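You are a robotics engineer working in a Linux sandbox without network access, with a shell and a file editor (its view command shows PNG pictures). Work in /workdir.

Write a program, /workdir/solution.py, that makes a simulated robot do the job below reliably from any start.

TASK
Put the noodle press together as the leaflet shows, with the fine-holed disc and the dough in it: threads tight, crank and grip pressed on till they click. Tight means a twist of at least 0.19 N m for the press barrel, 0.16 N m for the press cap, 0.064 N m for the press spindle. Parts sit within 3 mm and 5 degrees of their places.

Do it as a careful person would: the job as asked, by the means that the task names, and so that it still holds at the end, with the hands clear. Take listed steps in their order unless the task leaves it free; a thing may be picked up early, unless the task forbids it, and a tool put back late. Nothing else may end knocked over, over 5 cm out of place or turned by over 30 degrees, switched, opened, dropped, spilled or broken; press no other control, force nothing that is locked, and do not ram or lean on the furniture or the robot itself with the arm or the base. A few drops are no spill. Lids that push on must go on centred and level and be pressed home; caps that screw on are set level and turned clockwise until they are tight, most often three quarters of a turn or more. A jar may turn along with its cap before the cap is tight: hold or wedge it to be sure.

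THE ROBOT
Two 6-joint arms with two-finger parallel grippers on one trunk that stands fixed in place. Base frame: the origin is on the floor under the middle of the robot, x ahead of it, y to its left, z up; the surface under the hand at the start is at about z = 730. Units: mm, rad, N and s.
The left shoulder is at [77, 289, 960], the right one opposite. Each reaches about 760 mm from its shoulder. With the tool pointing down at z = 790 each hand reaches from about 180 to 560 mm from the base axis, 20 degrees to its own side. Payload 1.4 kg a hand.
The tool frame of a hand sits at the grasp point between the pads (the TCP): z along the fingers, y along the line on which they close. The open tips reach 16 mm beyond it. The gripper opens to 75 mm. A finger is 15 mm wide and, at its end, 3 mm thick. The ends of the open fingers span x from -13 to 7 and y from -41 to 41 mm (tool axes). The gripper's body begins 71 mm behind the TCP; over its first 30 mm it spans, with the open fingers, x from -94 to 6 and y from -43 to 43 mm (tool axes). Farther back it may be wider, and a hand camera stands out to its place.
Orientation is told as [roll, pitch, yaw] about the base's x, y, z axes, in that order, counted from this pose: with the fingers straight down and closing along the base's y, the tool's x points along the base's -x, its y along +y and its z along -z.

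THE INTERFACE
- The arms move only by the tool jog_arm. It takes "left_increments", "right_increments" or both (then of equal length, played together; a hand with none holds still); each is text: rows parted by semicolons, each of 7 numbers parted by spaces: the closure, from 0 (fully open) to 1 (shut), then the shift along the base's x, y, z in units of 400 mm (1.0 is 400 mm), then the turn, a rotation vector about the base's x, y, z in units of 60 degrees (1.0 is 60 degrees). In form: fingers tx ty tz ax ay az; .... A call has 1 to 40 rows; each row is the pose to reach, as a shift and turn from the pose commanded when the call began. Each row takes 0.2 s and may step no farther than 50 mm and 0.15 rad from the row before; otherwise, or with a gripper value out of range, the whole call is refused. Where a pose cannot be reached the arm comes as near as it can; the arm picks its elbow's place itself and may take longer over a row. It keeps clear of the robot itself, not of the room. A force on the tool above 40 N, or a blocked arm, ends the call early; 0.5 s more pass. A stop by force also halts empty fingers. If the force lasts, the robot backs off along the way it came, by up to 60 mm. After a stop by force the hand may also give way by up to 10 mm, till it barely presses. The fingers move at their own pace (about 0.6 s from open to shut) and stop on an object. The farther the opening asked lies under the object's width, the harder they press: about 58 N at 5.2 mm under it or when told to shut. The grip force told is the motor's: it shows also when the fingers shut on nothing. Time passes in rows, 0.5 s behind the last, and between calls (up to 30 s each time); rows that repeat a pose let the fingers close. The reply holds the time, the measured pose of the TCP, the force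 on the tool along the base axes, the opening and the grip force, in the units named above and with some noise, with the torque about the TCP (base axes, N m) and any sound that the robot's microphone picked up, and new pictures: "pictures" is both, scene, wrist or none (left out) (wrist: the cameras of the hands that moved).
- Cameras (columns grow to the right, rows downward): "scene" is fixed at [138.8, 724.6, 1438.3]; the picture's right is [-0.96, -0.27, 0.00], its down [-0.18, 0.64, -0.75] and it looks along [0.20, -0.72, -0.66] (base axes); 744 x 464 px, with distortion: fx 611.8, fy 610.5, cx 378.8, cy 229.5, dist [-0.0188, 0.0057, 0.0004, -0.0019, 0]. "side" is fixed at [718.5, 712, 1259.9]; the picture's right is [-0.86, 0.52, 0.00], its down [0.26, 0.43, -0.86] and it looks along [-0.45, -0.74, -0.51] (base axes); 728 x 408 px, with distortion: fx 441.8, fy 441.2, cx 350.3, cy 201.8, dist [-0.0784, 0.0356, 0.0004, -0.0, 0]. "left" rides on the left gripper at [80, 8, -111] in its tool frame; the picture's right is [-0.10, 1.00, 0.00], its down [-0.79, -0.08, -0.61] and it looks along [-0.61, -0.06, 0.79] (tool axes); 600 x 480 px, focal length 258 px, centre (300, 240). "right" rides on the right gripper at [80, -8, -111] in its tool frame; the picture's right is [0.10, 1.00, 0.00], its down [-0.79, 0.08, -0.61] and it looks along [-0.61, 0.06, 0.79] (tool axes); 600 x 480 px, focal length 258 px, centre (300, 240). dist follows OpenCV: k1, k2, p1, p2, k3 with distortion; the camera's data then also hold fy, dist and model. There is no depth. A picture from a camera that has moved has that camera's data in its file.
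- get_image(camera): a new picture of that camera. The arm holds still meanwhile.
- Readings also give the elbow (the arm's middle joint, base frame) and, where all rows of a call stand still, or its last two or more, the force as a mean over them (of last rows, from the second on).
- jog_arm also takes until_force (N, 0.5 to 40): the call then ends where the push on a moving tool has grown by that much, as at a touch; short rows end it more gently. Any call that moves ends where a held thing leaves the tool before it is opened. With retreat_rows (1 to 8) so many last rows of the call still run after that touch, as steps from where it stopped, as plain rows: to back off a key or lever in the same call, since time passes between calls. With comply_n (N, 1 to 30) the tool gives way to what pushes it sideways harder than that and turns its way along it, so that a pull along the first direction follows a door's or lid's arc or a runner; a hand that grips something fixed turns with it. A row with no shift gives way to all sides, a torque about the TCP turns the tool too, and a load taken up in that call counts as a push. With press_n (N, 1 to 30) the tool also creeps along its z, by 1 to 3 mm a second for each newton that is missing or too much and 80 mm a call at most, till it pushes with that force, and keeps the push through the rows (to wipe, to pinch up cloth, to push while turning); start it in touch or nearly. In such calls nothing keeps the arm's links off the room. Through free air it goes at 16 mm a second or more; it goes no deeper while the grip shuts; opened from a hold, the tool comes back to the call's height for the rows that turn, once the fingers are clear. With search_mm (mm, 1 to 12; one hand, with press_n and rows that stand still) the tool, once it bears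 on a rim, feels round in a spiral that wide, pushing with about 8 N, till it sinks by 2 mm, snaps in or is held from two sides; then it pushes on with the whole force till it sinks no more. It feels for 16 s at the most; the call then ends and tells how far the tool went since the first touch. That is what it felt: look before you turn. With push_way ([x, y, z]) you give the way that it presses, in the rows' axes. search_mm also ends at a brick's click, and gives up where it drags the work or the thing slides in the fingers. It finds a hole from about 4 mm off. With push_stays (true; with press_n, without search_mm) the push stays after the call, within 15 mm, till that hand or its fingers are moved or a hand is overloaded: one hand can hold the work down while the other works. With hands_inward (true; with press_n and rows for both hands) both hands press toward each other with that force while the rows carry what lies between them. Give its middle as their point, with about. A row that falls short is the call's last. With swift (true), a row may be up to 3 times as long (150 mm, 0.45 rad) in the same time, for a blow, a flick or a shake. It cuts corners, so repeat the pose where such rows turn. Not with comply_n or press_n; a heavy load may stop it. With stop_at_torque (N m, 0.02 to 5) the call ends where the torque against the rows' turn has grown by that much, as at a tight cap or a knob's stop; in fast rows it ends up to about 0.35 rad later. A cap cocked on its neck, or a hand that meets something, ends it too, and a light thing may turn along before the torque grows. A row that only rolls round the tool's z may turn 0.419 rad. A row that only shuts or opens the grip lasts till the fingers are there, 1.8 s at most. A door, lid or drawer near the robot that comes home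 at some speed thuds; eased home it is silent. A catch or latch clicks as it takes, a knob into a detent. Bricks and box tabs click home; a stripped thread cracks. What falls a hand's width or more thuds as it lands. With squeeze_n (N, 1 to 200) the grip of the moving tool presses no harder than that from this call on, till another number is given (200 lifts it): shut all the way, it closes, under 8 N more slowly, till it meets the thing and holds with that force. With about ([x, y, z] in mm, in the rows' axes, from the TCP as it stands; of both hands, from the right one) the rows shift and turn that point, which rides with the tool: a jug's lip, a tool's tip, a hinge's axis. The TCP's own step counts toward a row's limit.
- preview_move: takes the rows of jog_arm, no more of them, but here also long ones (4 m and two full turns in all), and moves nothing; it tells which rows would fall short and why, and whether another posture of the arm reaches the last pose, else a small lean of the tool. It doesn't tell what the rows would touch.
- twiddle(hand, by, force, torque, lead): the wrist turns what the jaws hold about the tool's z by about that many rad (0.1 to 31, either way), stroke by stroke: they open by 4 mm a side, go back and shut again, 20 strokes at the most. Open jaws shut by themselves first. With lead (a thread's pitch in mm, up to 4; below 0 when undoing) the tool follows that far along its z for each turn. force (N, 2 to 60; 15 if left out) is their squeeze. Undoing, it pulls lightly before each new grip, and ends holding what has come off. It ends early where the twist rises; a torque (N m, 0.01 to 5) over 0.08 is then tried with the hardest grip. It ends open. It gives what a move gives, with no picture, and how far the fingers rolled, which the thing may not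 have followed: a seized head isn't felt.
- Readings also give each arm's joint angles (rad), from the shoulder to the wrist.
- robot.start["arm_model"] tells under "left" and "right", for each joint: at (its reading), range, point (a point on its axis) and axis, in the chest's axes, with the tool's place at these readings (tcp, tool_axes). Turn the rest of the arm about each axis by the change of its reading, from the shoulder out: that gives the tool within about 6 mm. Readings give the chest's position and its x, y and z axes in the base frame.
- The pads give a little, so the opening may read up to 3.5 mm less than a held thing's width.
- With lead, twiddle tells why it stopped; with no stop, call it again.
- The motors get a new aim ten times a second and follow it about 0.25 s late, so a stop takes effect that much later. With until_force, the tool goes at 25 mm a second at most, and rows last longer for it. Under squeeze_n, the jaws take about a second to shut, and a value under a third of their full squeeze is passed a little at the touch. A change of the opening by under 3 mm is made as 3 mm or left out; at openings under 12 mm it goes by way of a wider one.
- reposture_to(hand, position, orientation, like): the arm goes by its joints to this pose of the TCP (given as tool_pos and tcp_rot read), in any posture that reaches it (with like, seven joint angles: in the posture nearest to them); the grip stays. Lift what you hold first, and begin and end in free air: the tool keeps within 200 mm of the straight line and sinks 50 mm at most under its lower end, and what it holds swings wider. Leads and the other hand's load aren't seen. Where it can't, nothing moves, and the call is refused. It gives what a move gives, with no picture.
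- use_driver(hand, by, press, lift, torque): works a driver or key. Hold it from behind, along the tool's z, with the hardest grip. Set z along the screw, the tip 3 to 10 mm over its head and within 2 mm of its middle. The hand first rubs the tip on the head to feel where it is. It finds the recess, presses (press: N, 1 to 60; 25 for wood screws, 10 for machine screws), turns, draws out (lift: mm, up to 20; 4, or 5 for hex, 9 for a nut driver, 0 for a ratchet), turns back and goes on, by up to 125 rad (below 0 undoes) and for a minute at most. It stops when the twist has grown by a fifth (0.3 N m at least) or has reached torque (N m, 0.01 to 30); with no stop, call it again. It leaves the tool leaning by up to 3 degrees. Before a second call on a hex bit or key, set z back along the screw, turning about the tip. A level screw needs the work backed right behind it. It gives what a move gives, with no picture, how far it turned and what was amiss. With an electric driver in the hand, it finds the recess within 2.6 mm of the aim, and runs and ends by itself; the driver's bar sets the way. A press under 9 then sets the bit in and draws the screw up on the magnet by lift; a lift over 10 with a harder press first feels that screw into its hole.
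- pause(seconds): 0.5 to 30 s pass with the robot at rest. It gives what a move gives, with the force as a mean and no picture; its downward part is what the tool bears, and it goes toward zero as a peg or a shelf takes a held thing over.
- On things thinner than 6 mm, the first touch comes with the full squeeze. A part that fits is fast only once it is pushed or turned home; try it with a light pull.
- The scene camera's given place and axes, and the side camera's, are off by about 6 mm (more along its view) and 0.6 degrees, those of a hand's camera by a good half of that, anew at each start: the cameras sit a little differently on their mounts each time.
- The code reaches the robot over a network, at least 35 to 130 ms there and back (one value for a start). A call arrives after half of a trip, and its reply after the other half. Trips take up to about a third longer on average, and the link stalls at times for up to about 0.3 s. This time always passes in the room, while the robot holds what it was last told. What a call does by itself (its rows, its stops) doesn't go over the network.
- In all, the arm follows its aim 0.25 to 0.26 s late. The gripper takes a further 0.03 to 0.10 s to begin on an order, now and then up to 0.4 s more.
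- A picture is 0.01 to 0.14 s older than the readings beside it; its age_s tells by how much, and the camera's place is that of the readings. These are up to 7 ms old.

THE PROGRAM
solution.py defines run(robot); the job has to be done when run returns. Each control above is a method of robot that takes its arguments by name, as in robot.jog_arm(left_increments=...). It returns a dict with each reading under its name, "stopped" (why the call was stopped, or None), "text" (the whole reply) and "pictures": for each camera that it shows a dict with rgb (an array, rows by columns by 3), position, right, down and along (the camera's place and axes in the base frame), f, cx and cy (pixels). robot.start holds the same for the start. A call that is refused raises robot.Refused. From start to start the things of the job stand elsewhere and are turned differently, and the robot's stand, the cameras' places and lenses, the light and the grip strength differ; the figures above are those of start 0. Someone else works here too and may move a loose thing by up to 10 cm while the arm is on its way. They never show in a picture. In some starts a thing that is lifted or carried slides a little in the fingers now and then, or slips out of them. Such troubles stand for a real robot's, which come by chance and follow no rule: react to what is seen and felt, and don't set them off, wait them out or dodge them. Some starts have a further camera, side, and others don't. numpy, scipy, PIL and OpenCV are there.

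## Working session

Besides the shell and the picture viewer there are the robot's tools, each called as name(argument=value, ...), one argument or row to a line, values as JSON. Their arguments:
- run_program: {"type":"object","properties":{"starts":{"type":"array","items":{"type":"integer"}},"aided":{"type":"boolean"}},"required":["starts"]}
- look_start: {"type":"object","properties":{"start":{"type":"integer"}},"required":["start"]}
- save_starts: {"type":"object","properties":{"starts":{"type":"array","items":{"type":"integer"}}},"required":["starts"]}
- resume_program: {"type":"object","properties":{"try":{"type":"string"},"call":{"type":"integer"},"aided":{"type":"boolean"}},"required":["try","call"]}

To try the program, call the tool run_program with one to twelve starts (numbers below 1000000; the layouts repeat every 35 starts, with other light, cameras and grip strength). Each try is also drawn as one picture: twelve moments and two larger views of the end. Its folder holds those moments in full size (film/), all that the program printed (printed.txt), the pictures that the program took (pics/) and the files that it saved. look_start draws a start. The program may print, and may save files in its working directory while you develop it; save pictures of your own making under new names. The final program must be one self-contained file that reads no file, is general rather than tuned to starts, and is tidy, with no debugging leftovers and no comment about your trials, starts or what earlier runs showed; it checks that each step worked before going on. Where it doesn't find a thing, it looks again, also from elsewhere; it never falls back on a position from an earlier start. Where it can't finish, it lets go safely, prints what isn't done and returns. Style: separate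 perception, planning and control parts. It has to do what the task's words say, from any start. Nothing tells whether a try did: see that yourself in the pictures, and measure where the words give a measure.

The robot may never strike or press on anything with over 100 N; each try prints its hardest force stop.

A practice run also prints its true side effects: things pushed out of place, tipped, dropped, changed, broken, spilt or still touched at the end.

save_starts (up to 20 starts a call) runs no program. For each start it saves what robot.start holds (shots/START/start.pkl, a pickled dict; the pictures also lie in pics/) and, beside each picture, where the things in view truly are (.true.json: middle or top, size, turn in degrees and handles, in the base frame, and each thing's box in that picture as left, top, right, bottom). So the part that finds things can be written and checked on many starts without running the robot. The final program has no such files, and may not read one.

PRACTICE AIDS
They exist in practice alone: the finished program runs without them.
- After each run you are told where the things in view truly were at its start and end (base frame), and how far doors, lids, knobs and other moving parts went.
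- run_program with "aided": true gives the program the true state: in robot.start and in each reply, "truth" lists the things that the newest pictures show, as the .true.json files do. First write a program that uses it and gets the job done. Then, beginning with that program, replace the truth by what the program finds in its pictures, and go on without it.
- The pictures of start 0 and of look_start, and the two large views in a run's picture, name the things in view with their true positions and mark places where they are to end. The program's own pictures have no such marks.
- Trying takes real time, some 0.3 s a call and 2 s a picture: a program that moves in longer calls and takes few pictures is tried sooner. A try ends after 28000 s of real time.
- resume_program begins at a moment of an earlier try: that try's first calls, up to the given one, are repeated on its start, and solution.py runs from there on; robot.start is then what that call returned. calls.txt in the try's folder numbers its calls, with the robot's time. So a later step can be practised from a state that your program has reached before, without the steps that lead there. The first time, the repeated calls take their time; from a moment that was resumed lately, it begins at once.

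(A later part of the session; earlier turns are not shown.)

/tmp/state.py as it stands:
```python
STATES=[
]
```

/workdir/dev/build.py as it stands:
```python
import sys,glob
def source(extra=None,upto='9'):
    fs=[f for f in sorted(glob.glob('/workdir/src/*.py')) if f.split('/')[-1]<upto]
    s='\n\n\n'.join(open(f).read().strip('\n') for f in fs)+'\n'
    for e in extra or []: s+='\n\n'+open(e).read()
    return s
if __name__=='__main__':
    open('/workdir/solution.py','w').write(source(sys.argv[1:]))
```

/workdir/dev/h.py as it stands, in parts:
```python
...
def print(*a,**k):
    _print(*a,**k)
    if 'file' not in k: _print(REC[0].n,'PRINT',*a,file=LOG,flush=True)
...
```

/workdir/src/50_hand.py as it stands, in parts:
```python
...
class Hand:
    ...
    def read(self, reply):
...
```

View /workdir/dev/v/a.jpg

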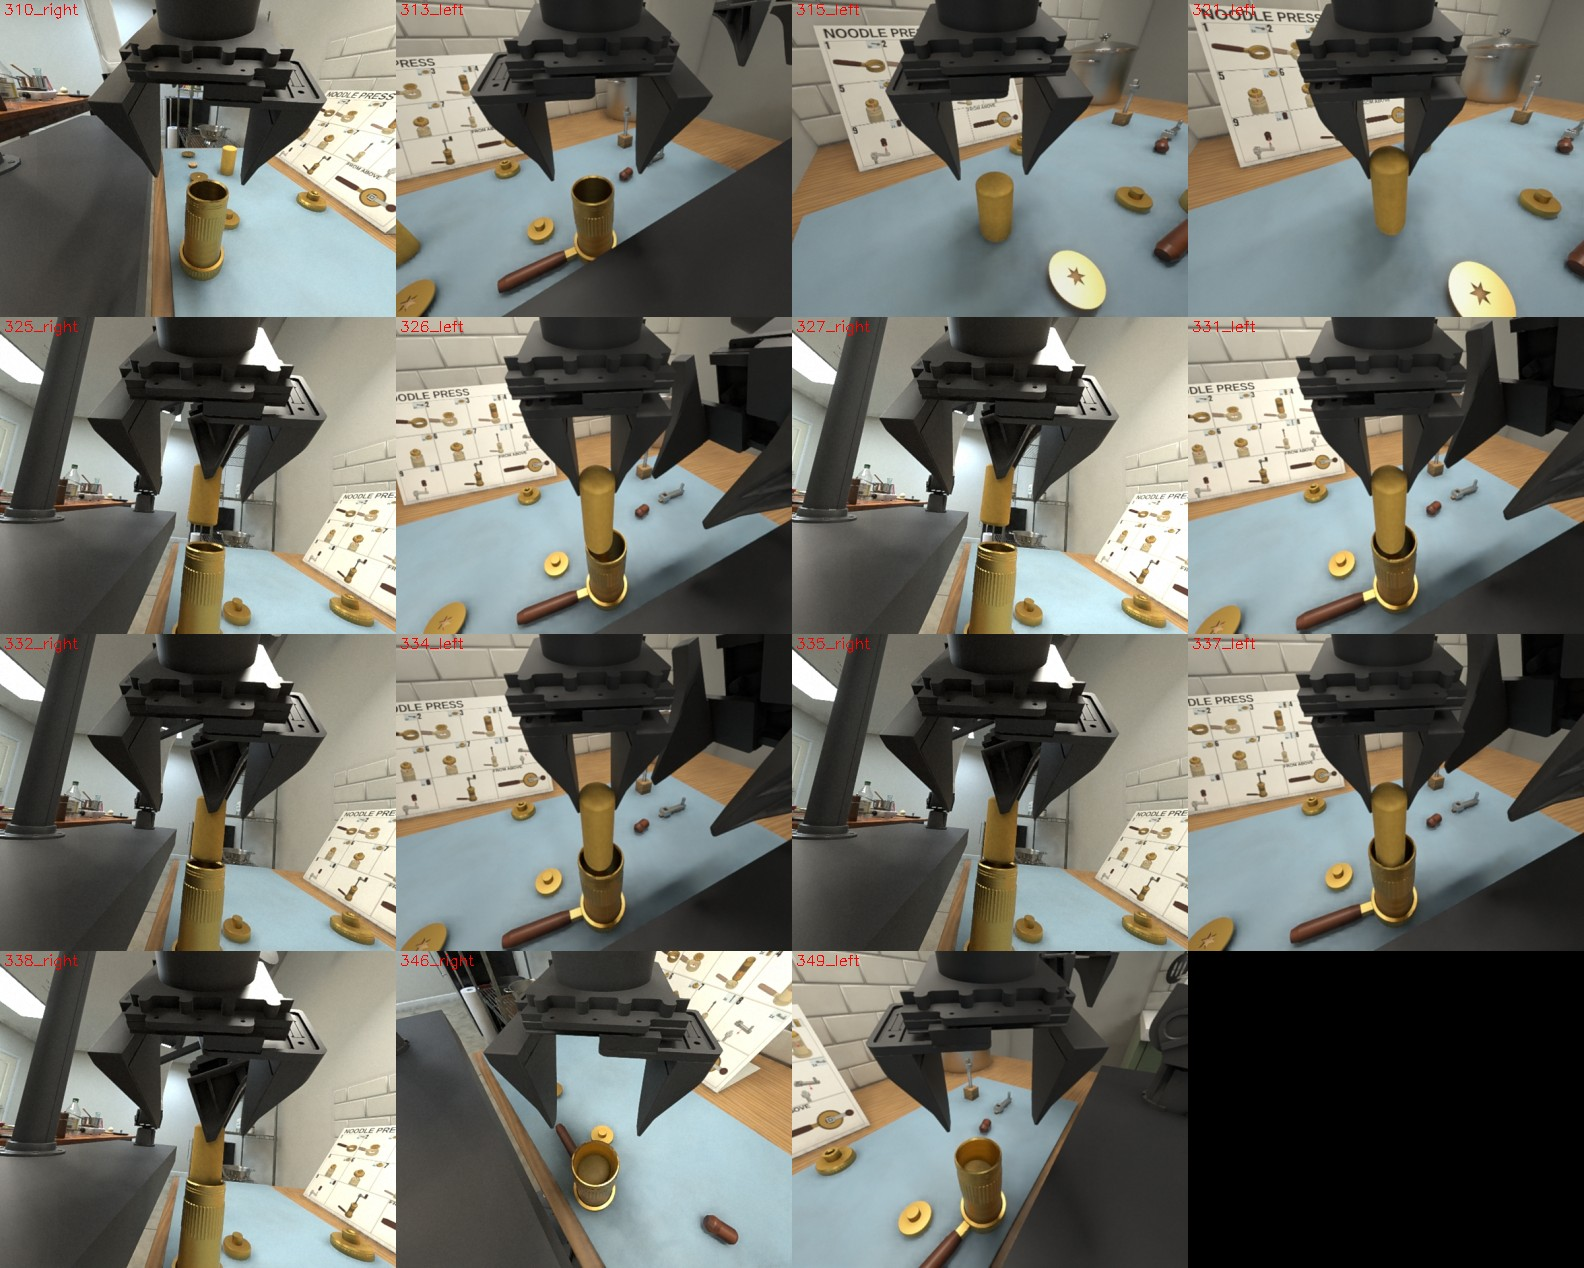

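```bash
cd /workdir; grep -h "picked.* dough \[" runs/04[2456]_*/log.txt | sed -E 's/.*picked ([a-z]+) .* w ([0-9.]+) gf ([0-9.]+).* (t[0-9]+) .*/\1 \2 \3/' | sort -k2,2n | tr '\n' ';'; echo; n=$(grep -n "squeeze_n': 4.5\|squeeze_n\": 4.5" runs/046_start740/texts.txt | head -1 | cut -d: -f1); sed -n "$((n-17)),$((n+17))p" runs/046_start740/texts.txt | cut -c1-220
```

```text
left 30.8 9.4;left 31.9 6.7;left 32.3 4.2;left 32.5 5.4;left 32.6 5.6;left 32.6 6.5;left 32.8 5.4;left 32.8 5.8;left 32.8 5.8;left 32.8 6.1;left 32.8 6.2;left 32.8 6.2;right 32.8 5.5;right 32.8 6.2;left 32.9 5.8;left 32.9 6.1;left 32.9 6.2;left 32.9 6.4;right 32.9 5.0;right 32.9 5.8;left 33.0 5.7;left 33.1 5.7;right 33.2 5.8;left 33.5 4.5;right 33.5 5.5;right 33.7 4.7;right 34.5 3.6;right 34.5 4.2;left 34.6 3.0;left 34.6 3.2;left 34.6 3.4;right 34.6 2.9;right 34.6 3.1;right 34.6 3.4;right 34.6 3.8;right 34.6 4.1;left 34.7 3.2;left 34.7 3.3;right 34.7 2.8;right 34.7 3.1;right 34.7 3.5;left 34.8 2.9;left 34.8 2.9;left 34.8 3.5;left 34.8 3.6;right 34.8 3.0;right 34.8 3.1;right 34.9 3.7;left 35.0 2.9;left 35.0 3.6;
left_grip_width: 75.0
left_gripper_force: 0.1
left_joint angles: [-0.513, -0.192, 0.0, 1.943, 1.248, 1.585, 0.15]
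left_elbow: [34.0, 285.0, 1219.0]
right_tool_pos: [326.5, 71.8, 825.2]
right_tcp_rot: [0.016, -0.448, 0.988]
right_ft_force: [-0.8, -1.2, 1.1]
right_mean force: [-0.83, -1.44, 0.29]
right_wrist_torque: [-0.04, 0.01, -0.02]
right_grip_width: 44.6
right_gripper_force: 0.0
right_joint angles: [0.941, 0.602, 0.0, 1.688, 0.403, 1.534, -0.044]
right_elbow: [160.0, -162.9, 1176.9]
right joints allow a turn about the tool's z of: [2.094, -2.094]
chest position: [-0.0, -0.1, 960.1]
chest axes: [[1.0, 0.0, 0.0], [0.0, 1.0, 0.0], [0.0, 0.0, 1.0]]
wall 2.4
--- 234 jog_arm {'right_increments': '6 rows, last 1.000000 0.000000 0.000000 0.000000 0.000000 0.000000 0.000000', 'pictures': 'none', 'squeeze_n': 4.5}
t: 430.6
left_tool_pos: [247.3, 400.6, 990.0]
left_tcp_rot: [-0.008, -0.143, 0.665]
left_ft_force: [0.5, 0.2, 0.4]
left_mean force: [1.13, 0.14, -0.04]
left_wrist_torque: [0.06, -0.03, -0.04]
left_grip_width: 75.0
left_gripper_force: 0.0
left_joint angles: [-0.513, -0.192, 0.0, 1.943, 1.248, 1.585, 0.15]
left_elbow: [34.0, 285.0, 1219.0]
right_tool_pos: [326.3, 72.5, 825.4]
right_tcp_rot: [0.016, -0.45, 0.99]
right_ft_force: [-1.5, -2.5, 0.8]
right_mean force: [-0.96, -1.98, 0.88]
right_wrist_torque: [-0.01, -0.02, -0.04]
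right_grip_width: 34.5
right_gripper_force: 3.4
```

```bash
cd /workdir; ls dev/*.py | tr '\n' ' '; cat dev/go.sh; sed -n 1,75p dev/h.py | cut -c1-220
```

```text
dev/an1.py dev/an2.py dev/an3.py dev/an4.py dev/an5.py dev/an6.py dev/an7.py dev/br.py dev/build.py dev/c1.py dev/c2.py dev/c3.py dev/c4.py dev/c5.py dev/c6.py dev/c7.py dev/c8.py dev/collect1.py dev/collect2.py dev/cov.py dev/d1.py dev/d10.py dev/d11.py dev/d12.py dev/d2.py dev/d3.py dev/d4.py dev/d5.py dev/d6.py dev/d7.py dev/d8.py dev/d9.py dev/debug.py dev/drop.py dev/dry.py dev/e.py dev/e1.py dev/e2.py dev/e9.py dev/ed.py dev/exp.py dev/fing.py dev/fr.py dev/g1.py dev/h.py dev/hc.py dev/im.py dev/j6.py dev/jr.py dev/jumps.py dev/kin.py dev/kp.py dev/lay.py dev/lib.py dev/m1.py dev/m2.py dev/m3.py dev/m4.py dev/mem.py dev/mkstate.py dev/mont.py dev/mv.py dev/nm.py dev/p1.py dev/probe.py dev/q.py dev/r1.py dev/r2.py dev/r3.py dev/r4.py dev/r5.py dev/r6.py dev/r7.py dev/rd.py dev/sl.py dev/sl2.py dev/sol_033.py dev/sp.py dev/sp2.py dev/sp3.py dev/st.py dev/st2.py dev/t.py dev/t1.py dev/t10.py dev/t11.py dev/t2.py dev/t3.py dev/t4.py dev/t5.py dev/t6.py dev/t7.py dev/t8.py dev/t9.py dev/th.py dev/tk.py dev/unused.py dev/vs.py dev/w.py dev/x1.py dev/x10.py dev/x2.py dev/x3.py dev/x4.py dev/x5.py dev/x6.py dev/x7.py dev/x8.py dev/x9.py dev/x_disc.py dev/x_flank.py dev/x_late.py dev/xd.py dev/xl.py #!/bin/bash
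# go.sh [RUNDIR:MARK ...] [script.py] : builds solution.py with the harness; a resumed try takes the state nearest in time
cd /workdir; echo "STATES=[" > /tmp/state.py; extra=""
for a in "$@"; do if [[ $a == *.py ]]; then extra="$extra $a"; else d=$(ls -d runs/${a%%:*}* | head -1); m=${a##*:}
echo "'$(cat $d/state_$m.txt)'," >> /tmp/state.py; echo $d $(grep "MARK $m " $d/log.txt | tail -1); fi; done; echo "]" >> /tmp/state.py
python3 dev/build.py dev/debug.py dev/h.py /tmp/state.py $extra; python3 -m py_compile solution.py
# harness for the whole job: logging, fit pictures, marks (pickled Job) ; STATE resumes
import io
NAMES={'ring':'press ring','disc':'fine-holed disc','barrel':'press barrel','dough':'dough roll','piston':'press piston','cap':'press cap','spindle':'press spindle','crank':'press crank','grip':'wooden crank grip'}
rad=np.radians; REC=[None]; FITS=open('fits.pkls','wb'); JOB=[None]; LOG=open('log.txt','w'); T0=time.time()
def log(*a): print(REC[0].n,*a,file=LOG,flush=True)
_print=print
def print(*a,**k):
    _print(*a,**k)
    if 'file' not in k: _print(REC[0].n,'PRINT',*a,file=LOG,flush=True)
def shape_name(sh): return next((k for k,v in SHAPES.items() if v.solids[0].__dict__.get('table',v.solids[0]) is sh.solids[0].__dict__.get('table',sh.solids[0]) or k=='crank' and len(sh.holes)),'x')
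def tr(*ns): return '; '.join('%s %s y%s t%s %s'%((n,)+tuple(REC[0].truth[NAMES[n]][k] for k in('centre','yaw','tilt','foot_top_z'))) for n in ns if NAMES[n] in REC[0].truth).replace('.0','')
def extra(r): return [l[:150] for l in r['text'].split('\n') if not any(l.startswith(k) for k in('t:','left_','right_','chest','left joints','right joints','stops so'))]
def st(H): return '%s pos %s F %s T %s w %s gf %s %s'%(H.side,H.pose[:3,3].round(1),H.force,H.torque,H.opening,H.reply[H.side+'_gripper_force'],extra(H.reply))
_fit=fit_shapes; QUIET=[0]
def fit_shapes(bs,shots,reaches=(7,3,2),screens=(),shakes=None):
    pre=[(b.pose,b.spread,b.pivot,b.step) for b in bs]
    cams=_fit(bs,shots,reaches,screens,shakes)
    if QUIET[0]: return cams
    n=REC[0].n; label='_'.join(shape_name(b.shape) for b in bs)
    cv2.imwrite('v%03d_%s.jpg'%(n,label),np.hstack([overlay(x,bs,c,screens) for x,c in zip(shots,cams)]))
    FITS.write(pickle.dumps(dumps(dict(n=n,label=label,shots=[dict(pack(x),free=np.packbits(x.free),frame=np.packbits(x.frame)) for x in shots],cams=cams,bs=bs,pre=pre,screens=screens,reaches=reaches,shakes=shakes,truth=
    for b in bs: log('   fit',shape_name(b.shape),b.step[:3].round(1),np.degrees(b.step[3:]).round(1),'m %.2f'%b.match)
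    return cams
def hook(cls,name,before=None,after=None):
    f=getattr(cls,name)
    def g(s,*a,**k):
        if before: before(s,*a,**k)
        r=f(s,*a,**k)
        if after: after(s,r,*a,**k)
        return r
    setattr(cls,name,g)
def mark(name):
    j=JOB[0]; j.room.calibration.shots=[]; j.room.calibration.finger_pixels={}
    for h in j.mover.hands.values(): h.reply={k:v for k,v in h.reply.items() if k not in('pictures','truth','arm_model')}
    open('state_%s.txt'%name,'w').write(base64.b64encode(dumps((REC[0].n,j))).decode()); log('MARK',name,'t %.0f wall %.0f'%(max(h.reply['t'] for h in j.mover.hands.values()),time.time()-T0))
def _stock(s,r,shots,names):
    QUIET[0]=0; log('stock missing',r,{n:(t.middle.round().astype(int).tolist(),round(float(t.score),2)) for n,t in s.room.things.items() if hasattr(t,'score')})
def _pre_stock(s,shots,names):
    QUIET[0]=1
    if REC[0].n>60: open('stock%d.pkl'%REC[0].n,'wb').write(dumps(([pack(x) for x in shots],names,s.room.things,s.calibration.board_pose,dict(REC[0].truth))))
hook(Scout,'take_stock',_pre_stock,_stock)
hook(GraspPlanner,'transfers',None,lambda s,T,name,*a:log('plan',name,[(t.side,int(round(np.degrees(t.hold.tilt))),round(t.hold.height),t.hold.depth,t.goal[:3,3].round().astype(int).tolist(),round(t.goal[2,2])) for t in 
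hook(SitePlanner,'sites',None,lambda s,r,*a:log('site',r[0][0][:2,3].round(),'%.0f'%np.degrees(heading(r[0][0][:3,0])),r[0][1]))
hook(SitePlanner,'stroke',None,lambda s,r,*a:None)
hook(Mover,'pick',None,lambda s,h,name,t:log('picked',st(h),tr(name)))
hook(Mover,'set_down',None,lambda s,r,h,g,*a:log('set down',g.pose[:3,3].round()))
hook(Fitter,'_offset',None,lambda s,o,step,h,*a,**k:log('  off None') if o is None else log('  off',o[:3,3].round(1),np.degrees(turn_vector(o[:3,:3])).round(1),'F',h.force,tr(step.name,*{'disc':['ring'],'barrel':['ring']
hook(Fitter,'_enter',lambda s,step,*a:mark(step.name+'_over'),lambda s,r,step,h,*a:log('enter',r,st(h)))
hook(Hand,'swing',None,lambda s,r,c,a,*x,**k:log('  swing %.1f'%a,st(s)))
hook(Hand,'push',None,lambda s,r,a,f,p:log('  push %.0f'%-f[2],st(s)))
hook(Fitter,'_follow_press',None,lambda s,r,*a:log('  press',s.ring.pose[:3,3].round(1),'%.1f'%list(s.places.values())[-1][2,3],tr(list(s.places)[-1],'ring')))
hook(Fitter,'tighten_up',lambda s:mark('tighten'))
hook(Fitter,'_read_square',None,lambda s,r,*a:log('square %.1f'%np.degrees(heading((s.ring.pose@s.places['spindle'])[:3,0])),tr('spindle')))
hook(Fitter,'screw',lambda s,step:mark(step.name+'_on'))
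hook(Fitter,'inspect',None,lambda s,o,step,*a:log('inspect',step.name,None if o is None else (o[:3,3].round(1),np.degrees(turn_vector(o[:3,:3])).round(1),'yaw %.1f'%np.degrees(heading((s.ring.pose@s.places[step.name])[:3
hook(Job,'insist',lambda s,step:mark(step.name))
MOST_TROUBLES=5; TROUBLES=[0]
hook(Fitter,'_leave',lambda s,step,*a:mark(step.name+'_in'))
hook(Fitter,'sweep_in',None,lambda s,r:log('swept',tr('disc','ring')))
class Enough(BaseException): pass
def traced(cls,name):
    f=getattr(cls,name)
    def g(s,*a,**k):
        try: return f(s,*a,**k)
        except Trouble: raise
        except Exception:
            import traceback; log('CRASH',traceback.format_exc()); raise
    setattr(cls,name,g)
for _n in ('do','recover','find_things'): traced(Job,_n)
def _count(s,step):
    TROUBLES[0]+=1
    if TROUBLES[0]>MOST_TROUBLES: raise Enough
hook(Job,'recover',_count)
def run(robot):
    REC[0]=r=Rec(robot)
```

```bash
cd /workdir; cat dev/xd.py | cut -c1-200; echo ----; cat dev/xl.py | cut -c1-200; ls runs | sed 's/_start.*//' | uniq -c | tr '\n' ' '; grep -l "w 30.8 gf 9.4" runs/*/log.txt
```

```text
# dough closing experiments
METHOD='E'
def _dough_test(self):
    self.find_things(self.steps, shots=self.scout.first_survey())
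    M=self.mover; G=self.grasps
    def go(name):
        part=PARTS[name]; st_=G._start(name,[G.stand(name,upright([400,100,742]))],())
        side=max(SIDES,key=lambda s:st_.scores[s].max()); k,j=np.unravel_index(st_.scores[side].argmax(),st_.scores[side].shape)
        h=M.hands[side]; hold=part.holds[k]; log('hold',name,side,np.degrees(hold.tilt),hold.height,hold.depth)
        M.park(other_side(side)); M.approach(h,name,part,hold,part.grasps[k,j]); return h
    h=go('dough')
    for k in range(10):
        t0=h.reply['t']
        {'A':lambda:h.set_jaws(35,200,6),'B':lambda:h.set_jaws(0,5,6),'C':lambda:h.set_jaws(36.5,200,6),'E':lambda:(h.set_jaws(45,200,3),h.set_jaws(0,4.5,6))}[METHOD]()
        a='%.1f:%.1f%s'%(h.opening,h.reply[h.side+"_gripper_force"],'!' if h.reply['stopped'] else '')
        h.read(h.robot.pause(seconds=1.0))
        log('sq',a,'%.1f:%.1f'%(h.opening,h.reply[h.side+"_gripper_force"]),'w%.1f'%(h.opening+np.sqrt(max(h.reply[h.side+"_gripper_force"],0)/0.09))); h.set_jaws(57)
    M.let_go(h)
Job.run=_dough_test
----
def hold_handle(w,side='left'):
    w.m.park(w.R); w.m.grip(w.H[side],'ring',HANDLE,HANDLE.holds[2],HANDLE.grasps[2,0]); w.st(w.H[side])
def free_handle(w):
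    w.m.let_go(w.L,'ring',HANDLE.holds[2],w.P('ring')); w.m.park(w.L)
def over(w,z,base='ring'): return pose(np.r_[w.P(base)[:2,3],742+z])
def sweep_range(w,name,hold,where):
    R=w.R; yaws=heading(where[:3,3]-R.chain.base)+np.arange(2.2,-2.2,-.1)
    q=R.chain.ik(pose(where[:3,3])@hold.grasps(yaws)); w.room.postures={s:h.posture for s,h in w.H.items()}
    ok=(w.room.clearance('right',Posture(q,hold.jaws),('ring','barrel','cap','spindle','piston','dough'),(name,))>=5)&(R.chain.room(q)>.15)&(q[:,2]>.65)
    lab,n=ndimage.label(ok); k=1+np.argmax([(lab==i+1).sum() for i in range(n)]); y=yaws[lab==k]; print('  sweep',np.degrees([y[0],y[-1]])); return y[0],y[-1]
def screw(w,name,hold,squeeze,most,limit,pitch=3,look=1):
    R=w.R; th=w.room.things[name]; hi,lo=sweep_range(w,name,hold,th.pose)
    def tool(yaw,dz=0): return pose(th.pose[:3,3]+dz*Z)@hold.grasps(np.array([yaw]))[0]
    def arc(a,b,step,drop=0,**k):
        n=int(abs(b-a)/step)+1; path=R.chain.ik(np.array([tool(a+(b-a)*i/n,-drop*i/n) for i in range(1,n+1)]))
        return R.follow([R.joints]+list(path),swift=True,**k)
    def yaw(): return (hi+lo)/2+wrap(heading(-R.pose[:3,0])-(hi+lo)/2)
    for k in range(most):
        if R.opening>hold.width+4:
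            arc(yaw(),hi,.28,closure=1-hold.jaws/75,squeeze_n=200)
            if k%look==0:
                b=resting_belief(th,2); fit_shapes([b],[R.shot()],(5,3,2),[(t.shape,t.pose) for n,t in w.room.things.items() if n in('ring','barrel','cap') and n!=name]); th.pose=pose(b.pose[:3,3]); w
            R.move(tool(hi)); R.set_jaws(0,squeeze,1)
        a=yaw(); arc(a,lo,.2,pitch*(a-lo)/6.28,rest=2,touch=True,stop_at_torque=limit); th.pose[2,3]-=pitch*(a-lo)/6.28; w.st(R,'turned %.1f'%(a-lo)); stopped=R.reply['stopped']
        if stopped:
            a=yaw(); arc(a,a-.45,.07,rest=2,touch=True); w.st(R,'final')
        R.set_jaws(hold.jaws)
        if stopped: break
    R.cargo=None; R.move(withdrawn(R.pose,30),10); R.shot(); w.tr(name,'ring')
def put(w,name,onto,mouth,usable=None,others=None,handle=False,sweep=0):
    z=w.P(onto)[2,3]-742; close=('ring','barrel','disc','dough','piston','cap')
    end=w.gp.stand(name,over(w,mouth-3,onto),rise=20,close=close,usable=usable,others=others,sweep=sweep)
    if handle: end.scores['left'][:]=-np.inf
    H,t=w.m.fetch(name,[end]); w.st(H,'picked'); w.tr(name)
    if handle: hold_handle(w)
    w.m.travel(H,shifted(t.release,[0,0,25])); w.m.look_in_hand(H); H.move(shifted(w.goal(H,over(w,mouth+9,onto)),[0,0,0]),8)
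    w.align(H,onto,mouth+8-z,within=.8); w.tr(name,onto); w.st(H); return H,t
def down(w,H,name,onto,zs):
    for z in zs:
        H.move(w.goal(H,over(w,z,onto)),5,touch=True,rest=2); w.st(H,'z %d -> %.1f'%(z,(H.pose@H.cargo.pose)[2,3]-742)); H.shot(); w.tr(name)
      1 003       2 004       1 005       1 006       1 007       1 008       1 009       1 010       1 011       1 012       1 013       1 014       1 015      12 016      12 017      11 018       1 019       1 020       1 021       1 022       1 023       6 024       6 025       6 026       6 027       1 028       1 029       1 030       1 031      12 032       6 033       1 034      10 035      10 036       3 037       6 038       8 039       5 040       6 041      10 042       6 043      10 044      10 045      10 046      10 047 runs/046_start746/log.txt
```

```bash
cd /workdir; cat > dev/dq.py <<'E'
import re,glob,sys,collections
out=collections.defaultdict(list)
for f in sorted(glob.glob('/workdir/runs/*/texts.txt')):
    blocks=open(f).read().split('\n--- ')
    prev=None
    for b in blocks:
        h=b.split('\n')[0]
        m=re.search(r"'(left|right)_increments': '(\d+) rows, last ([0-9.]+).*'squeeze_n': ([0-9.]+)",h)
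        if m and float(m[4])<8:
            s=m[1]; g=lambda t,k:re.search(s+'_'+k+r': ([-0-9.]+)',t)
            if g(b,'grip_width'): out[f.split('/')[-2]].append('%s/%s/%s:%s>%s,%s'%(m[2],m[3][:4],m[4],g(prev,'grip_width')[1] if prev and g(prev,'grip_width') else '?',g(b,'grip_width')[1],g(b,'gripper_force')[1]))
        if 'grip_width' in b: prev=b
for k,v in out.items():
    if sys.argv[1]<=k<sys.argv[2]: print(k,' '.join(v[:14]))
E
python3 dev/dq.py 03 044 | cut -c1-330
```

```text
037_start0 6/1.00/4:56.8>29.6,5.0 6/1.00/4:29.6>29.6,5.6 6/1.00/4:57.6>29.8,4.9 6/1.00/4:29.8>29.8,4.7 6/1.00/4:56.8>29.6,6.2 6/1.00/4:29.6>29.6,4.8 6/1.00/4:56.4>26.6,14.1 6/1.00/4:26.6>26.2,6.9 6/1.00/3:57.2>25.2,2.7 6/1.00/3:25.2>25.2,7.6 6/1.00/3:57.2>25.6,6.0 6/1.00/3:25.6>25.6,5.9 6/1.00/3:56.6>23.2,13.8 6/1.00/3:23.2>24.4
037_start11 6/1.00/4:57.5>32.6,3.9 6/1.00/4:32.6>32.6,4.5 6/1.00/4:56.8>33.0,3.9 6/1.00/4:33.0>33.0,4.5 6/1.00/4:56.8>33.0,4.1 6/1.00/4:33.0>33.0,3.7 6/1.00/4:57.1>32.3,4.8 6/1.00/4:32.3>32.6,5.0 6/1.00/3:57.5>32.6,4.7 6/1.00/3:32.6>32.6,4.5 6/1.00/3:56.8>31.3,7.1 6/1.00/3:31.3>31.3,7.6 6/1.00/3:57.5>32.6,4.6 6/1.00/3:32.6>32.6,
037_start2 6/1.00/4:56.9>32.4,5.3 6/1.00/4:32.4>32.4,5.1 6/1.00/4:57.3>32.8,4.1 6/1.00/4:32.8>32.8,4.5 6/1.00/4:56.6>32.0,5.4 6/1.00/4:32.0>32.0,5.7 6/1.00/4:56.9>33.1,4.1 6/1.00/4:33.1>33.1,3.5 6/1.00/3:56.9>32.4,4.8 6/1.00/3:32.4>32.4,4.6 6/1.00/3:57.3>32.8,4.3 6/1.00/3:32.8>32.8,4.6 6/1.00/3:56.6>27.7,13.3 6/1.00/3:27.7>23.4,
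038_start0 2/0.54/4.5:57.0>33.6,5.7 2/0.54/4.5:56.6>35.6,13.0 2/0.54/4.5:57.2>34.8,4.0 2/0.54/4.5:56.8>34.8,3.3 2/0.54/4.5:56.8>34.6,3.9 2/0.54/4.5:56.6>34.4,4.1 2/0.54/4.5:57.6>34.0,4.4 2/0.54/4.5:57.0>34.8,10.7 2/0.54/4.5:57.2>33.6,4.1 2/0.54/4.5:56.8>33.2,5.4
038_start1 2/0.54/4.5:56.9>33.8,4.5 2/0.54/4.5:56.9>34.6,3.9 2/0.54/4.5:56.5>35.3,8.2 2/0.54/4.5:57.2>33.8,4.0 2/0.54/4.5:56.9>34.6,3.3 2/0.54/4.5:56.9>34.6,3.9 2/0.54/4.5:56.5>34.6,3.8 2/0.54/4.5:57.6>33.8,4.0 2/0.54/4.5:56.9>34.6,3.6 2/0.54/4.5:56.5>34.6,4.3
038_start11 2/0.54/4.5:57.1>35.4,12.2 2/0.54/4.5:57.1>34.3,7.4 2/0.54/4.5:56.8>34.3,3.4 2/0.54/4.5:57.5>33.7,3.9 2/0.54/4.5:56.8>34.7,3.3 2/0.54/4.5:56.4>35.0,12.6 2/0.54/4.5:56.8>32.3,6.0 2/0.54/4.5:57.1>32.0,3.8 2/0.54/4.5:56.4>27.2,13.2 2/0.54/4.5:56.4>34.7,1.1
038_start2 2/0.54/4.5:56.9>33.5,4.6 2/0.54/4.5:56.6>33.9,11.1 2/0.54/4.5:57.3>35.1,1.7 2/0.54/4.5:56.9>33.5,4.7 2/0.54/4.5:56.6>32.8,6.2 2/0.54/4.5:56.6>33.5,11.1 2/0.54/4.5:57.3>34.3,11.9 2/0.54/4.5:57.3>35.5,0.0 2/0.54/4.5:57.3>33.9,1.3 2/0.54/4.5:56.9>34.7,0.1
038_start23 2/0.54/4.5:57.1>33.3,6.9 2/0.54/4.5:57.1>34.2,7.3 2/0.54/4.5:57.1>33.9,12.2 2/0.54/4.5:57.4>33.9,7.0 2/0.54/4.5:57.1>33.6,9.3 2/0.54/4.5:57.1>33.1,6.3 2/0.54/4.5:57.1>32.8,6.5 2/0.54/4.5:56.8>32.8,7.2 2/0.54/4.5:56.8>34.5,0.0 2/0.54/4.5:57.4>35.4,0.0
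038_start31 2/0.54/4.5:57.0>34.0,9.7 2/0.54/4.5:57.1>33.0,5.1 2/0.54/4.5:56.9>33.5,4.9 2/0.54/4.5:56.5>35.0,3.0 2/0.54/4.5:57.0>34.2,1.3 2/0.54/4.5:57.0>33.4,1.0 2/0.54/4.5:57.4>32.8,1.6 2/0.54/4.5:56.8>34.7,0.7 2/0.54/4.5:57.4>33.6,0.7 2/0.54/4.5:56.6>34.4,0.1
040_start11 6/1.00/5:57.1>33.7,3.7 6/1.00/5:56.8>33.3,4.1 6/1.00/5:57.5>33.0,5.2 6/1.00/5:57.1>32.6,5.3 6/1.00/5:56.8>32.6,4.9 6/1.00/5:56.8>32.6,6.1 6/1.00/5:56.8>32.6,5.7 6/1.00/5:56.8>32.6,5.7 6/1.00/5:56.8>32.6,5.8 6/1.00/5:56.4>32.6,6.4 6/1.00/5:56.4>34.3,3.5 6/1.00/5:57.5>33.0,5.2 6/1.00/5:57.1>32.6,5.1 6/1.00/5:56.8>32.6,
040_start2 6/1.00/5:56.9>32.8,6.2 6/1.00/5:56.9>33.1,4.8 6/1.00/5:57.3>32.8,5.6 6/1.00/5:56.9>32.8,5.8 6/1.00/5:56.6>32.4,6.7 6/1.00/5:57.3>33.9,4.1 6/1.00/5:56.9>32.8,5.5 6/1.00/5:56.6>32.8,5.9 6/1.00/5:56.6>33.9,4.7 6/1.00/5:56.9>32.8,5.7 6/1.00/5:56.9>32.8,6.3 6/1.00/5:56.6>32.8,6.4 6/1.00/5:56.6>32.8,6.3 6/1.00/5:56.6>32.8,5
040_start23 6/1.00/5:57.1>32.8,6.2 6/1.00/5:56.8>32.8,6.4 6/1.00/5:56.8>32.8,6.2 6/1.00/5:56.8>32.8,6.4 6/1.00/5:56.8>32.8,6.6 6/1.00/5:56.8>32.8,6.3 6/1.00/5:56.8>33.3,4.7 6/1.00/5:57.4>33.1,6.0 6/1.00/5:57.1>32.8,7.0 6/1.00/5:56.8>34.2,3.9 6/1.00/5:57.1>34.5,3.7 6/1.00/5:56.5>33.3,5.2 6/1.00/5:57.4>33.9,4.5 6/1.00/5:56.8>34.2,
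040_start31 6/1.00/5:57.0>30.2,14.0 6/1.00/5:57.2>30.5,4.2 6/1.00/5:57.4>30.1,5.2 6/1.00/5:57.1>30.5,4.0 6/1.00/5:57.4>30.5,4.7 6/1.00/5:56.5>29.6,5.7 6/1.00/5:56.6>29.6,5.7 6/1.00/5:56.6>30.2,5.0 6/1.00/5:57.2>29.9,5.8 6/1.00/5:56.9>29.8,5.3 6/1.00/5:56.8>29.6,5.3 6/1.00/5:56.5>30.4,5.1 6/1.00/5:57.4>30.5,4.2 6/1.00/5:57.5>30.6
040_start46 6/1.00/5:57.1>32.9,6.0 6/1.00/5:56.9>32.6,6.3 6/1.00/5:56.9>32.9,5.6 6/1.00/5:56.9>34.6,2.7 6/1.00/5:56.4>33.1,4.7 6/1.00/5:57.1>32.9,4.8 6/1.00/5:56.9>33.4,4.5 6/1.00/5:57.4>33.6,4.0 6/1.00/5:56.6>33.1,4.9 6/1.00/5:57.1>33.6,4.6 6/1.00/5:56.6>34.3,3.1 6/1.00/5:57.4>33.1,5.5 6/1.00/5:57.1>32.9,5.8 6/1.00/5:56.9>32.6,
041_start0 6/1.00/4.5:45.0>34.8,3.7 6/1.00/4.5:44.8>34.8,3.6 6/1.00/4.5:44.6>34.4,3.6 6/1.00/4.5:44.4>34.4,4.4 6/1.00/4.5:45.6>33.2,5.5 6/1.00/4.5:45.2>34.8,3.5 6/1.00/4.5:44.8>34.8,3.7 6/1.00/4.5:44.8>34.6,3.4 6/1.00/4.5:44.6>33.2,5.5 6/1.00/4.5:45.2>33.0,5.0
041_start1 6/1.00/4.5:45.0>34.9,3.2 6/1.00/4.5:45.0>34.9,3.4 6/1.00/4.5:45.0>33.8,4.7 6/1.00/4.5:44.6>34.9,3.1 6/1.00/4.5:44.6>34.9,3.8 6/1.00/4.5:44.6>34.9,2.9 6/1.00/4.5:44.6>34.9,3.6 6/1.00/4.5:44.6>34.9,3.8 6/1.00/4.5:44.6>34.9,3.0 6/1.00/4.5:44.6>34.6,3.2
041_start101 6/1.00/4.5:45.0>35.1,3.2 6/1.00/4.5:45.0>35.1,3.3 6/1.00/4.5:45.0>34.8,3.9 6/1.00/4.5:45.0>34.8,3.7 6/1.00/4.5:45.0>34.8,3.3 6/1.00/4.5:44.7>34.8,2.9 6/1.00/4.5:44.7>32.1,7.6 6/1.00/4.5:45.3>35.1,2.3 6/1.00/4.5:45.0>33.9,4.3 6/1.00/4.5:44.7>34.8,3.7
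041_start136 6/1.00/4.5:45.0>33.5,5.3 6/1.00/4.5:44.5>32.8,5.9 6/1.00/4.5:44.8>32.9,5.5 6/1.00/4.5:44.8>32.9,5.4 6/1.00/4.5:44.8>32.2,6.7 6/1.00/4.5:45.4>33.1,5.4 6/1.00/4.5:45.2>32.9,5.8 6/1.00/4.5:45.0>32.9,5.4 6/1.00/4.5:45.0>32.9,5.8 6/1.00/4.5:45.0>33.8,5.3
041_start31 6/1.00/4.5:45.0>33.0,6.2 6/1.00/4.5:45.0>33.0,5.6 6/1.00/4.5:45.0>33.1,5.9 6/1.00/4.5:45.1>33.1,5.9 6/1.00/4.5:45.1>33.2,5.9 6/1.00/4.5:45.2>33.2,6.0 6/1.00/4.5:45.2>33.1,5.5 6/1.00/4.5:45.1>33.8,5.1 6/1.00/4.5:44.8>34.7,3.5 6/1.00/4.5:44.8>34.8,3.8
041_start66 6/1.00/4.5:45.1>33.1,6.1 6/1.00/4.5:45.1>33.1,5.3 6/1.00/4.5:45.1>33.1,5.6 6/1.00/4.5:45.1>33.4,5.4 6/1.00/4.5:45.4>33.8,5.1 6/1.00/4.5:44.6>34.8,3.8 6/1.00/4.5:44.6>33.4,5.4 6/1.00/4.5:45.4>33.4,6.5 6/1.00/4.5:45.1>35.0,2.4 6/1.00/4.5:45.1>33.6,5.0
042_start350 6/1.00/4.5:45.0>32.8,5.4
042_start351 6/1.00/4.5:44.9>33.7,3.8
042_start355 6/1.00/4.5:45.0>32.8,6.4
042_start356 6/1.00/4.5:44.7>34.7,3.9
042_start357 6/1.00/4.5:45.0>34.8,3.2
042_start362 6/1.00/4.5:45.0>34.9,3.4 6/1.00/4.5:44.9>34.8,3.5
042_start366 6/1.00/4.5:45.0>35.0,3.3
042_start367 6/1.00/4.5:45.0>34.9,4.2
042_start373 6/1.00/4.5:44.9>32.6,6.5
042_start381 6/1.00/4.5:44.9>32.9,5.8
```

```bash
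cd /workdir; for r in runs/039_*; do echo $r $(grep -h "^METHOD" $r/solution.py) $(grep " sq " $r/log.txt | awk '{print $3"|"$5}' | tr '\n' ' '); done | cut -c1-260; grep -h -A12 "^def _dough_test" runs/039_start0/solution.py | tail -3; sed -n '/for k in range(1[0-9])/,/M.let_go/p' runs/039_start0/solution.py | tail -8 | cut -c1-220; for r in runs/040_* runs/041_*; do echo $r $(grep " sq " $r/log.txt | awk '{print $5}' | tr '\n' ' '); done | cut -c1-200
```

```text
runs/039_start11 METHOD='A' 36.4:1.1!|w40.7 34.0:3.9!|w40.1 33.0:5.7!|w35.0 34.7:1.9|w37.3 34.7:0.8|w37.3 35.0:0.6|w37.1 35.4:0.8|w38.0 35.4:0.9|w37.5 35.4:0.5|w39.2 36.0:0.2|w36.0 35.4:1.2|w38.9 36.0:0.1|w36.0 35.0:1.0|w38.9 35.4:0.7|w39.6
runs/039_start2 METHOD='A' 33.5:4.6!|w40.8 33.9:3.9!|w40.3 33.9:4.2!|w40.7 36.3:0.0!|w40.3 34.3:4.2!|w40.9 34.3:3.6!|w40.2 33.9:3.4!|w39.5 33.9:4.4!|w40.3 33.1:5.2!|w40.2 32.8:6.0!|w40.6 33.9:3.8!|w40.5 32.8:6.2!|w36.6 35.5:0.4|w38.3 35.5:0.4|w37.6
runs/039_start23 METHOD='A' 33.6:4.8!|w41.1 35.4:0.1!|w35.9 34.8:0.4|w36.3 34.8:0.5|w37.4 34.8:0.4|w34.8 34.8:0.4|w36.3 35.1:0.3|w36.2 35.1:0.5|w37.2 35.1:0.2|w36.2 35.1:0.1|w35.1 35.1:0.0|w36.2 35.1:0.3|w37.7 35.1:0.4|w36.6 35.1:0.6|w37.2
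runs/039_start27 METHOD='A'
runs/039_start31 METHOD='A' 35.5:2.5|w41.2 35.2:3.3!|w40.2 35.6:2.5|w40.8 34.7:2.7!|w40.7 35.2:2.1!|w40.9 32.8:5.9!|w34.8 34.9:0.9!|w38.6 35.0:1.0|w38.0 35.2:0.6|w39.0 34.8:1.4|w37.9 35.0:1.5!|w39.6 35.4:2.2|w40.9 34.6:3.2!|w41.3 35.3:3.5|w41.5
runs/039_start37 METHOD='A' 33.9:3.7!|w39.8 33.1:4.7!|w40.2 33.5:4.1!|w40.4 35.1:2.7!|w40.6 33.5:4.4!|w40.2 35.1:2.5!|w40.7 34.3:3.6!|w40.7 33.9:3.9!|w40.8 35.1:2.6|w40.5 34.7:2.4!|w40.6 35.1:2.7!|w40.6 34.3:2.8!|w40.1 34.3:3.6!|w40.5 33.9:4.3!|w40.6
runs/039_start46 METHOD='A' 35.5:2.6|w40.9 33.8:3.7!|w40.5 35.5:2.2|w40.7 33.8:4.0!|w40.6 35.3:2.3|w40.7 28.8:8.2!|w38.0 35.0:0.3!|w38.0 35.0:0.6|w37.8 35.3:0.8|w36.8 35.5:1.0|w38.5 36.2:0.0|w36.2 35.3:1.0|w37.9 35.3:1.0|w37.4 36.0:0.1|w35.5
runs/039_start58 METHOD='A' 35.3:2.7|w40.8 34.3:4.5!|w41.0 33.9:5.0!|w41.3 35.3:2.7|w40.9 33.9:4.7!|w40.8 35.3:2.7|w40.5 35.0:3.5!|w40.6 35.7:2.6|w41.4 35.0:3.8!|w40.9 32.5:6.2!|w36.4 35.3:0.2|w37.4 35.3:0.1|w36.8 35.3:0.5|w37.1 35.3:0.5|w37.1
runs/040_start11 w40.4 w40.4 w40.7 w40.6 w40.7 w40.8 w40.8 w40.6 w40.8 w40.6 w40.6 w40.3 w40.8 w40.6
runs/040_start2 w40.5 w40.7 w40.5 w40.8 w41.2 w40.7 w41.0 w40.9 w40.3 w40.7 w41.2 w41.0 w41.0 w41.2
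runs/040_start23 w41.0 w41.5 w41.4 w41.6 w41.6 w41.4 w41.0 w41.1 w41.6 w41.2 w41.2 w40.8 w41.0 w40.9
runs/040_start31 w38.0 w37.1 w37.6 w37.0 w37.6 w37.6 w37.8 w37.4 w37.5 w37.3 w37.5 w37.9 w37.3 w37.2
runs/040_start46 w40.7 w40.3 w40.9 w40.5 w40.6 w40.6 w40.5 w40.2 w39.9 w40.2 w40.5 w40.7 w41.1 w40.5
runs/041_start0 w40.6 w41.1 w41.0 w41.1 w40.8 w40.6 w41.1 w40.6 w40.8 w40.9
runs/041_start1 w41.6 w40.3 w41.2 w41.3 w40.6 w41.0 w40.9 w41.0 w41.0 w40.8
runs/041_start101 w41.1 w41.1 w40.8 w40.1 w40.7 w41.2 w41.0 w40.5 w41.0 w41.4
runs/041_start136 w40.7 w41.3 w41.1 w41.1 w40.9 w40.5 w40.7 w40.5 w40.6 w41.5
runs/041_start31 w41.1 w41.0 w40.8 w41.4 w41.3 w41.0 w40.7 w40.9 w40.7 w41.1
runs/041_start66 w40.8 w41.0 w41.1 w41.1 w41.0 w40.9 w41.6 w41.6 w40.8 w41.0grep: runs/039_start0/solution.py: No such file or directory
sed: can't read runs/039_start0/solution.py: No such file or directory
```

```bash
cd /workdir; python3 - <<'E'
import cv2,numpy as np,glob
ims=[]
def add(f,t):
    im=cv2.rotate(cv2.imread(f),cv2.ROTATE_180)[160:380,230:380]; im=cv2.resize(im,None,fx=2.5,fy=2.5,interpolation=cv2.INTER_CUBIC); cv2.putText(im,t,(3,18),0,0.6,(0,0,255),2); ims.append(im)
add('runs/047_start636641/pics/321_left.png','636641')
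import re
for run,w in (('046_start746','30.8'),):
    for l in open('runs/%s/log.txt'%run):
        if 'picked' in l and 'dough [' in l:
            print(l[:150])
for l in open('runs/046_start746/texts.txt').read().split('\n--- '):
    pass
for f in glob.glob('runs/04[56]_*/log.txt'):
    for l in open(f):
        m=re.match(r'(\d+) picked left .* w ([0-9.]+) gf.* dough \[.* t(\d+) ',l)
        if m and (int(m[3])<9 or int(m[3])>171) : print(f,m[1],m[2],[x.split('/')[-1] for x in glob.glob(f[:-7]+'v%03d_*'%int(m[1]))])
E
```

```text
246 picked left pos [605.8  97.1 772.3] F [ 3.1 -1.8 -2.9] T [0.01 0.   0.02] w 30.8 gf 9.4 [] dough [627, 66, 777] y110 t56 [731, 823]

260 picked left pos [397.4 195.  787.9] F [ 2.9 -3.6 -4.2] T [-0.01 -0.06  0.  ] w 32.3 gf 4.2 [] dough [416, 210, 787] y173 t93 [756, 817]

runs/045_start709/log.txt 469 32.5 ['v469_dough.jpg']
runs/046_start744/log.txt 240 32.9 ['v240_dough.jpg']
runs/045_start703/log.txt 227 33.1 ['v227_dough.jpg']
runs/045_start727/log.txt 352 34.6 ['v352_dough.jpg']
runs/046_start763/log.txt 285 34.8 ['v285_dough.jpg']
```

```bash
cd /workdir; python3 - <<'E'
import cv2,numpy as np,glob
ims=[]
for f in ('315_left','321_left','326_left','337_left'):
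    im=cv2.rotate(cv2.imread('runs/047_start636641/pics/%s.png'%f),cv2.ROTATE_180)[130:380,220:380]; im=cv2.resize(im,None,fx=2.5,fy=2.5,interpolation=cv2.INTER_CUBIC); im=(255*(im/255.)**.7).astype(np.uint8); cv2.putText(im,f,(3,18),0,0.6,(0,0,255),2); ims.append(im)
cv2.imwrite('dev/v/a.jpg',np.hstack(ims),[1,92])
for f in ('313_left','315_left','321_left','326_left','337_left'):
    g=cv2.rotate(cv2.imread('runs/047_start636641/pics/%s.png'%f,0),cv2.ROTATE_180)
    for y in (190,205):
        r=g[y]>70; x0=300; 
        a=x0; b=x0
        while r[a] or r[a-1]: a-=1
        while r[b] or r[b+1]: b+=1
        print(f,y,a,b,b-a,end=' | ')
    print()
E
```

```text
313_left 190 230 364 134 | 313_left 205 232 364 132 | 
315_left 190 289 349 60 | 315_left 205 248 349 101 | 
321_left 190 268 328 60 | 321_left 205 270 328 58 | 
326_left 190 270 326 56 | 326_left 205 272 326 54 | 
337_left 190 270 326 56 | 337_left 205 272 326 54 | 
```

View /workdir/dev/v/a.jpg

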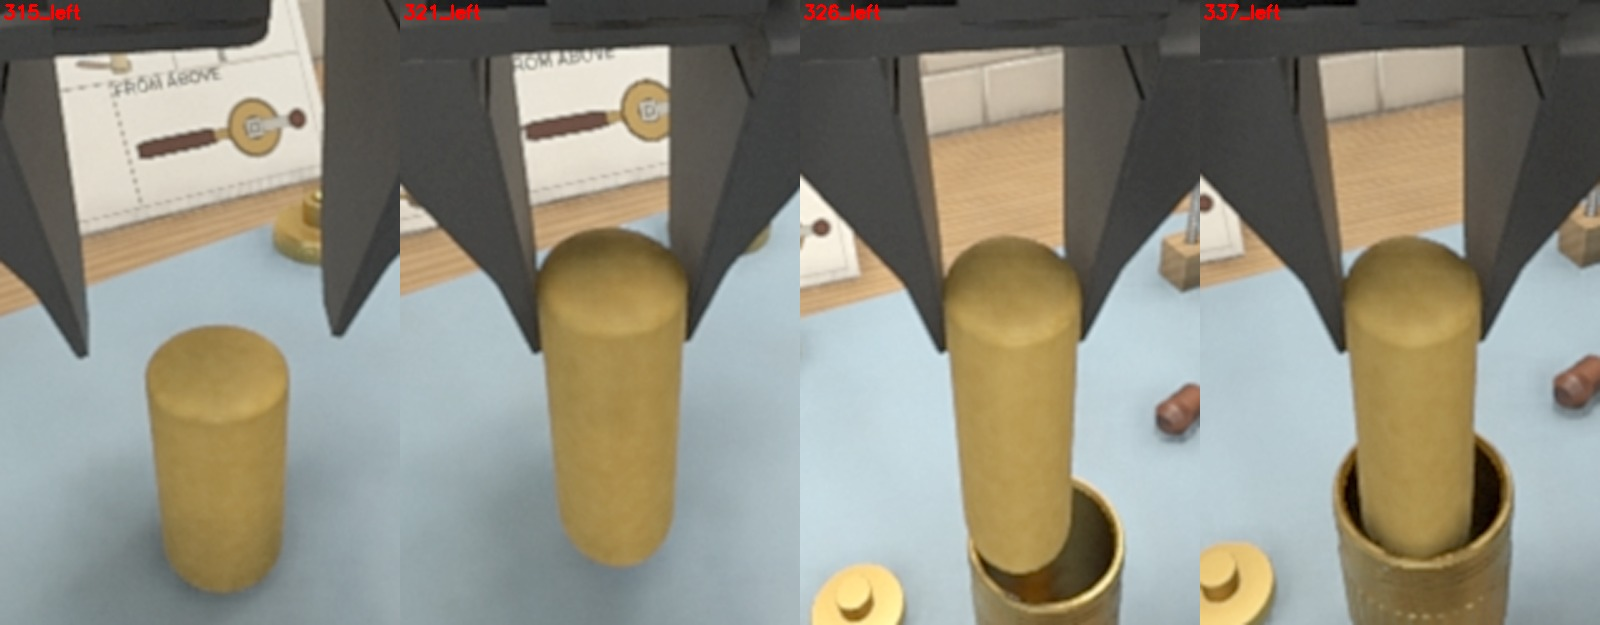

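```bash
cd /workdir; cat > dev/dq2.py <<'E'
import re,glob,sys,collections
for f in sorted(glob.glob('/workdir/runs/*/texts.txt')):
    run=f.split('/')[-2]
    if not sys.argv[1]<=run<sys.argv[2] or run[:3] in('037','038','039','040','041'): continue
    side=None; seq=[]
    for b in open(f).read().split('\n--- '):
        h=b.split('\n')[0]
        m=re.search(r"'(left|right)_increments': '(\d+) rows, last ([0-9.]+)",h); q=re.search(r"'squeeze_n': ([0-9.]+)",h)
        if m and q and float(q[1])<8: side=m[1]; seq=[]
        elif m and q and m[1]==side:
            w=np.array(seq) if 0 else None
            ws=[s[1] for s in seq]
            if max(ws)-min(ws)>0.5 or max(s[2] for s in seq)>7.5: print(run,side,' '.join('%s%s:%.1f/%.1f'%(s[3],s[0],s[1],s[2]) for s in seq[:12]))
            else: print(run,'ok',ws[0],end='; ')
            side=None
        if side:
            g=lambda k:re.search(side+'_'+k+r': ([-0-9.]+)',b)
            if g('grip_width') and m: seq.append((h.split()[0],float(g('grip_width')[1]),float(g('gripper_force')[1]),m[1][0]))
E
python3 dev/dq2.py 033 047 | grep -v "^$" | sed 's/_start/_/g' | cut -c1-700
```

```text
042_350 ok 32.8; 042_351 ok 33.7; 042_355 ok 32.8; 042_356 ok 34.7; 042_357 ok 34.8; 042_362 ok 34.9; 042_362 ok 34.8; 042_366 ok 35.0; 042_367 ok 34.9; 042_373 ok 32.6; 042_381 ok 32.9; 044_15 ok 34.6; 044_18 ok 35.0; 044_20 ok 34.7; 044_25 ok 33.5; 044_26 ok 34.6; 044_29 ok 34.7; 044_30 ok 32.8; 044_30 ok 34.8; 044_33 ok 33.0; 044_34 ok 32.8; 045_702 ok 32.8; 045_702 ok 32.6; 045_703 ok 33.1; 045_709 ok 32.5; 045_710 ok 34.6; 045_711 ok 34.7; 045_711 left l274:34.6/3.3 l275:34.6/3.4 l277:30.6/6.4 r278:30.6/6.6 l282:30.6/7.1 r283:30.6/7.3 r287:30.6/7.0 r288:30.6/6.6 r292:30.6/7.1 r293:30.6/7.0 r294:30.6/6.7 l295:30.6/6.9
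045_714 ok 34.8; 045_714 ok 34.6; 045_723 ok 32.9; 045_724 ok 34.5; 045_727 ok 33.2; 045_727 left l276:35.9/3.5 l277:31.9/6.7 r279:31.9/8.0 l280:31.9/6.7 l281:31.9/6.5
045_727 ok 34.6; 045_727 ok 34.6; 045_731 ok 32.9; 046_737 ok 32.8; 046_737 ok 32.8; 046_740 ok 34.5; 046_744 ok 32.9; 046_746 left l244:34.6/3.1 l245:30.8/9.4 l247:30.4/8.1 l249:30.4/7.7
046_746 ok 32.3; 046_748 ok 33.2; 046_755 ok 34.6; 046_758 ok 32.9; 046_762 left l229:34.7/3.4 l230:33.8/18.2 l231:33.5/4.5 r233:33.5/4.3 l234:33.5/4.9 l235:33.5/4.8 l236:33.5/4.4 l238:33.5/3.9
046_762 ok 32.9; 046_762 ok 34.6; 046_763 ok 34.8; 046_767 ok 32.8; 
```

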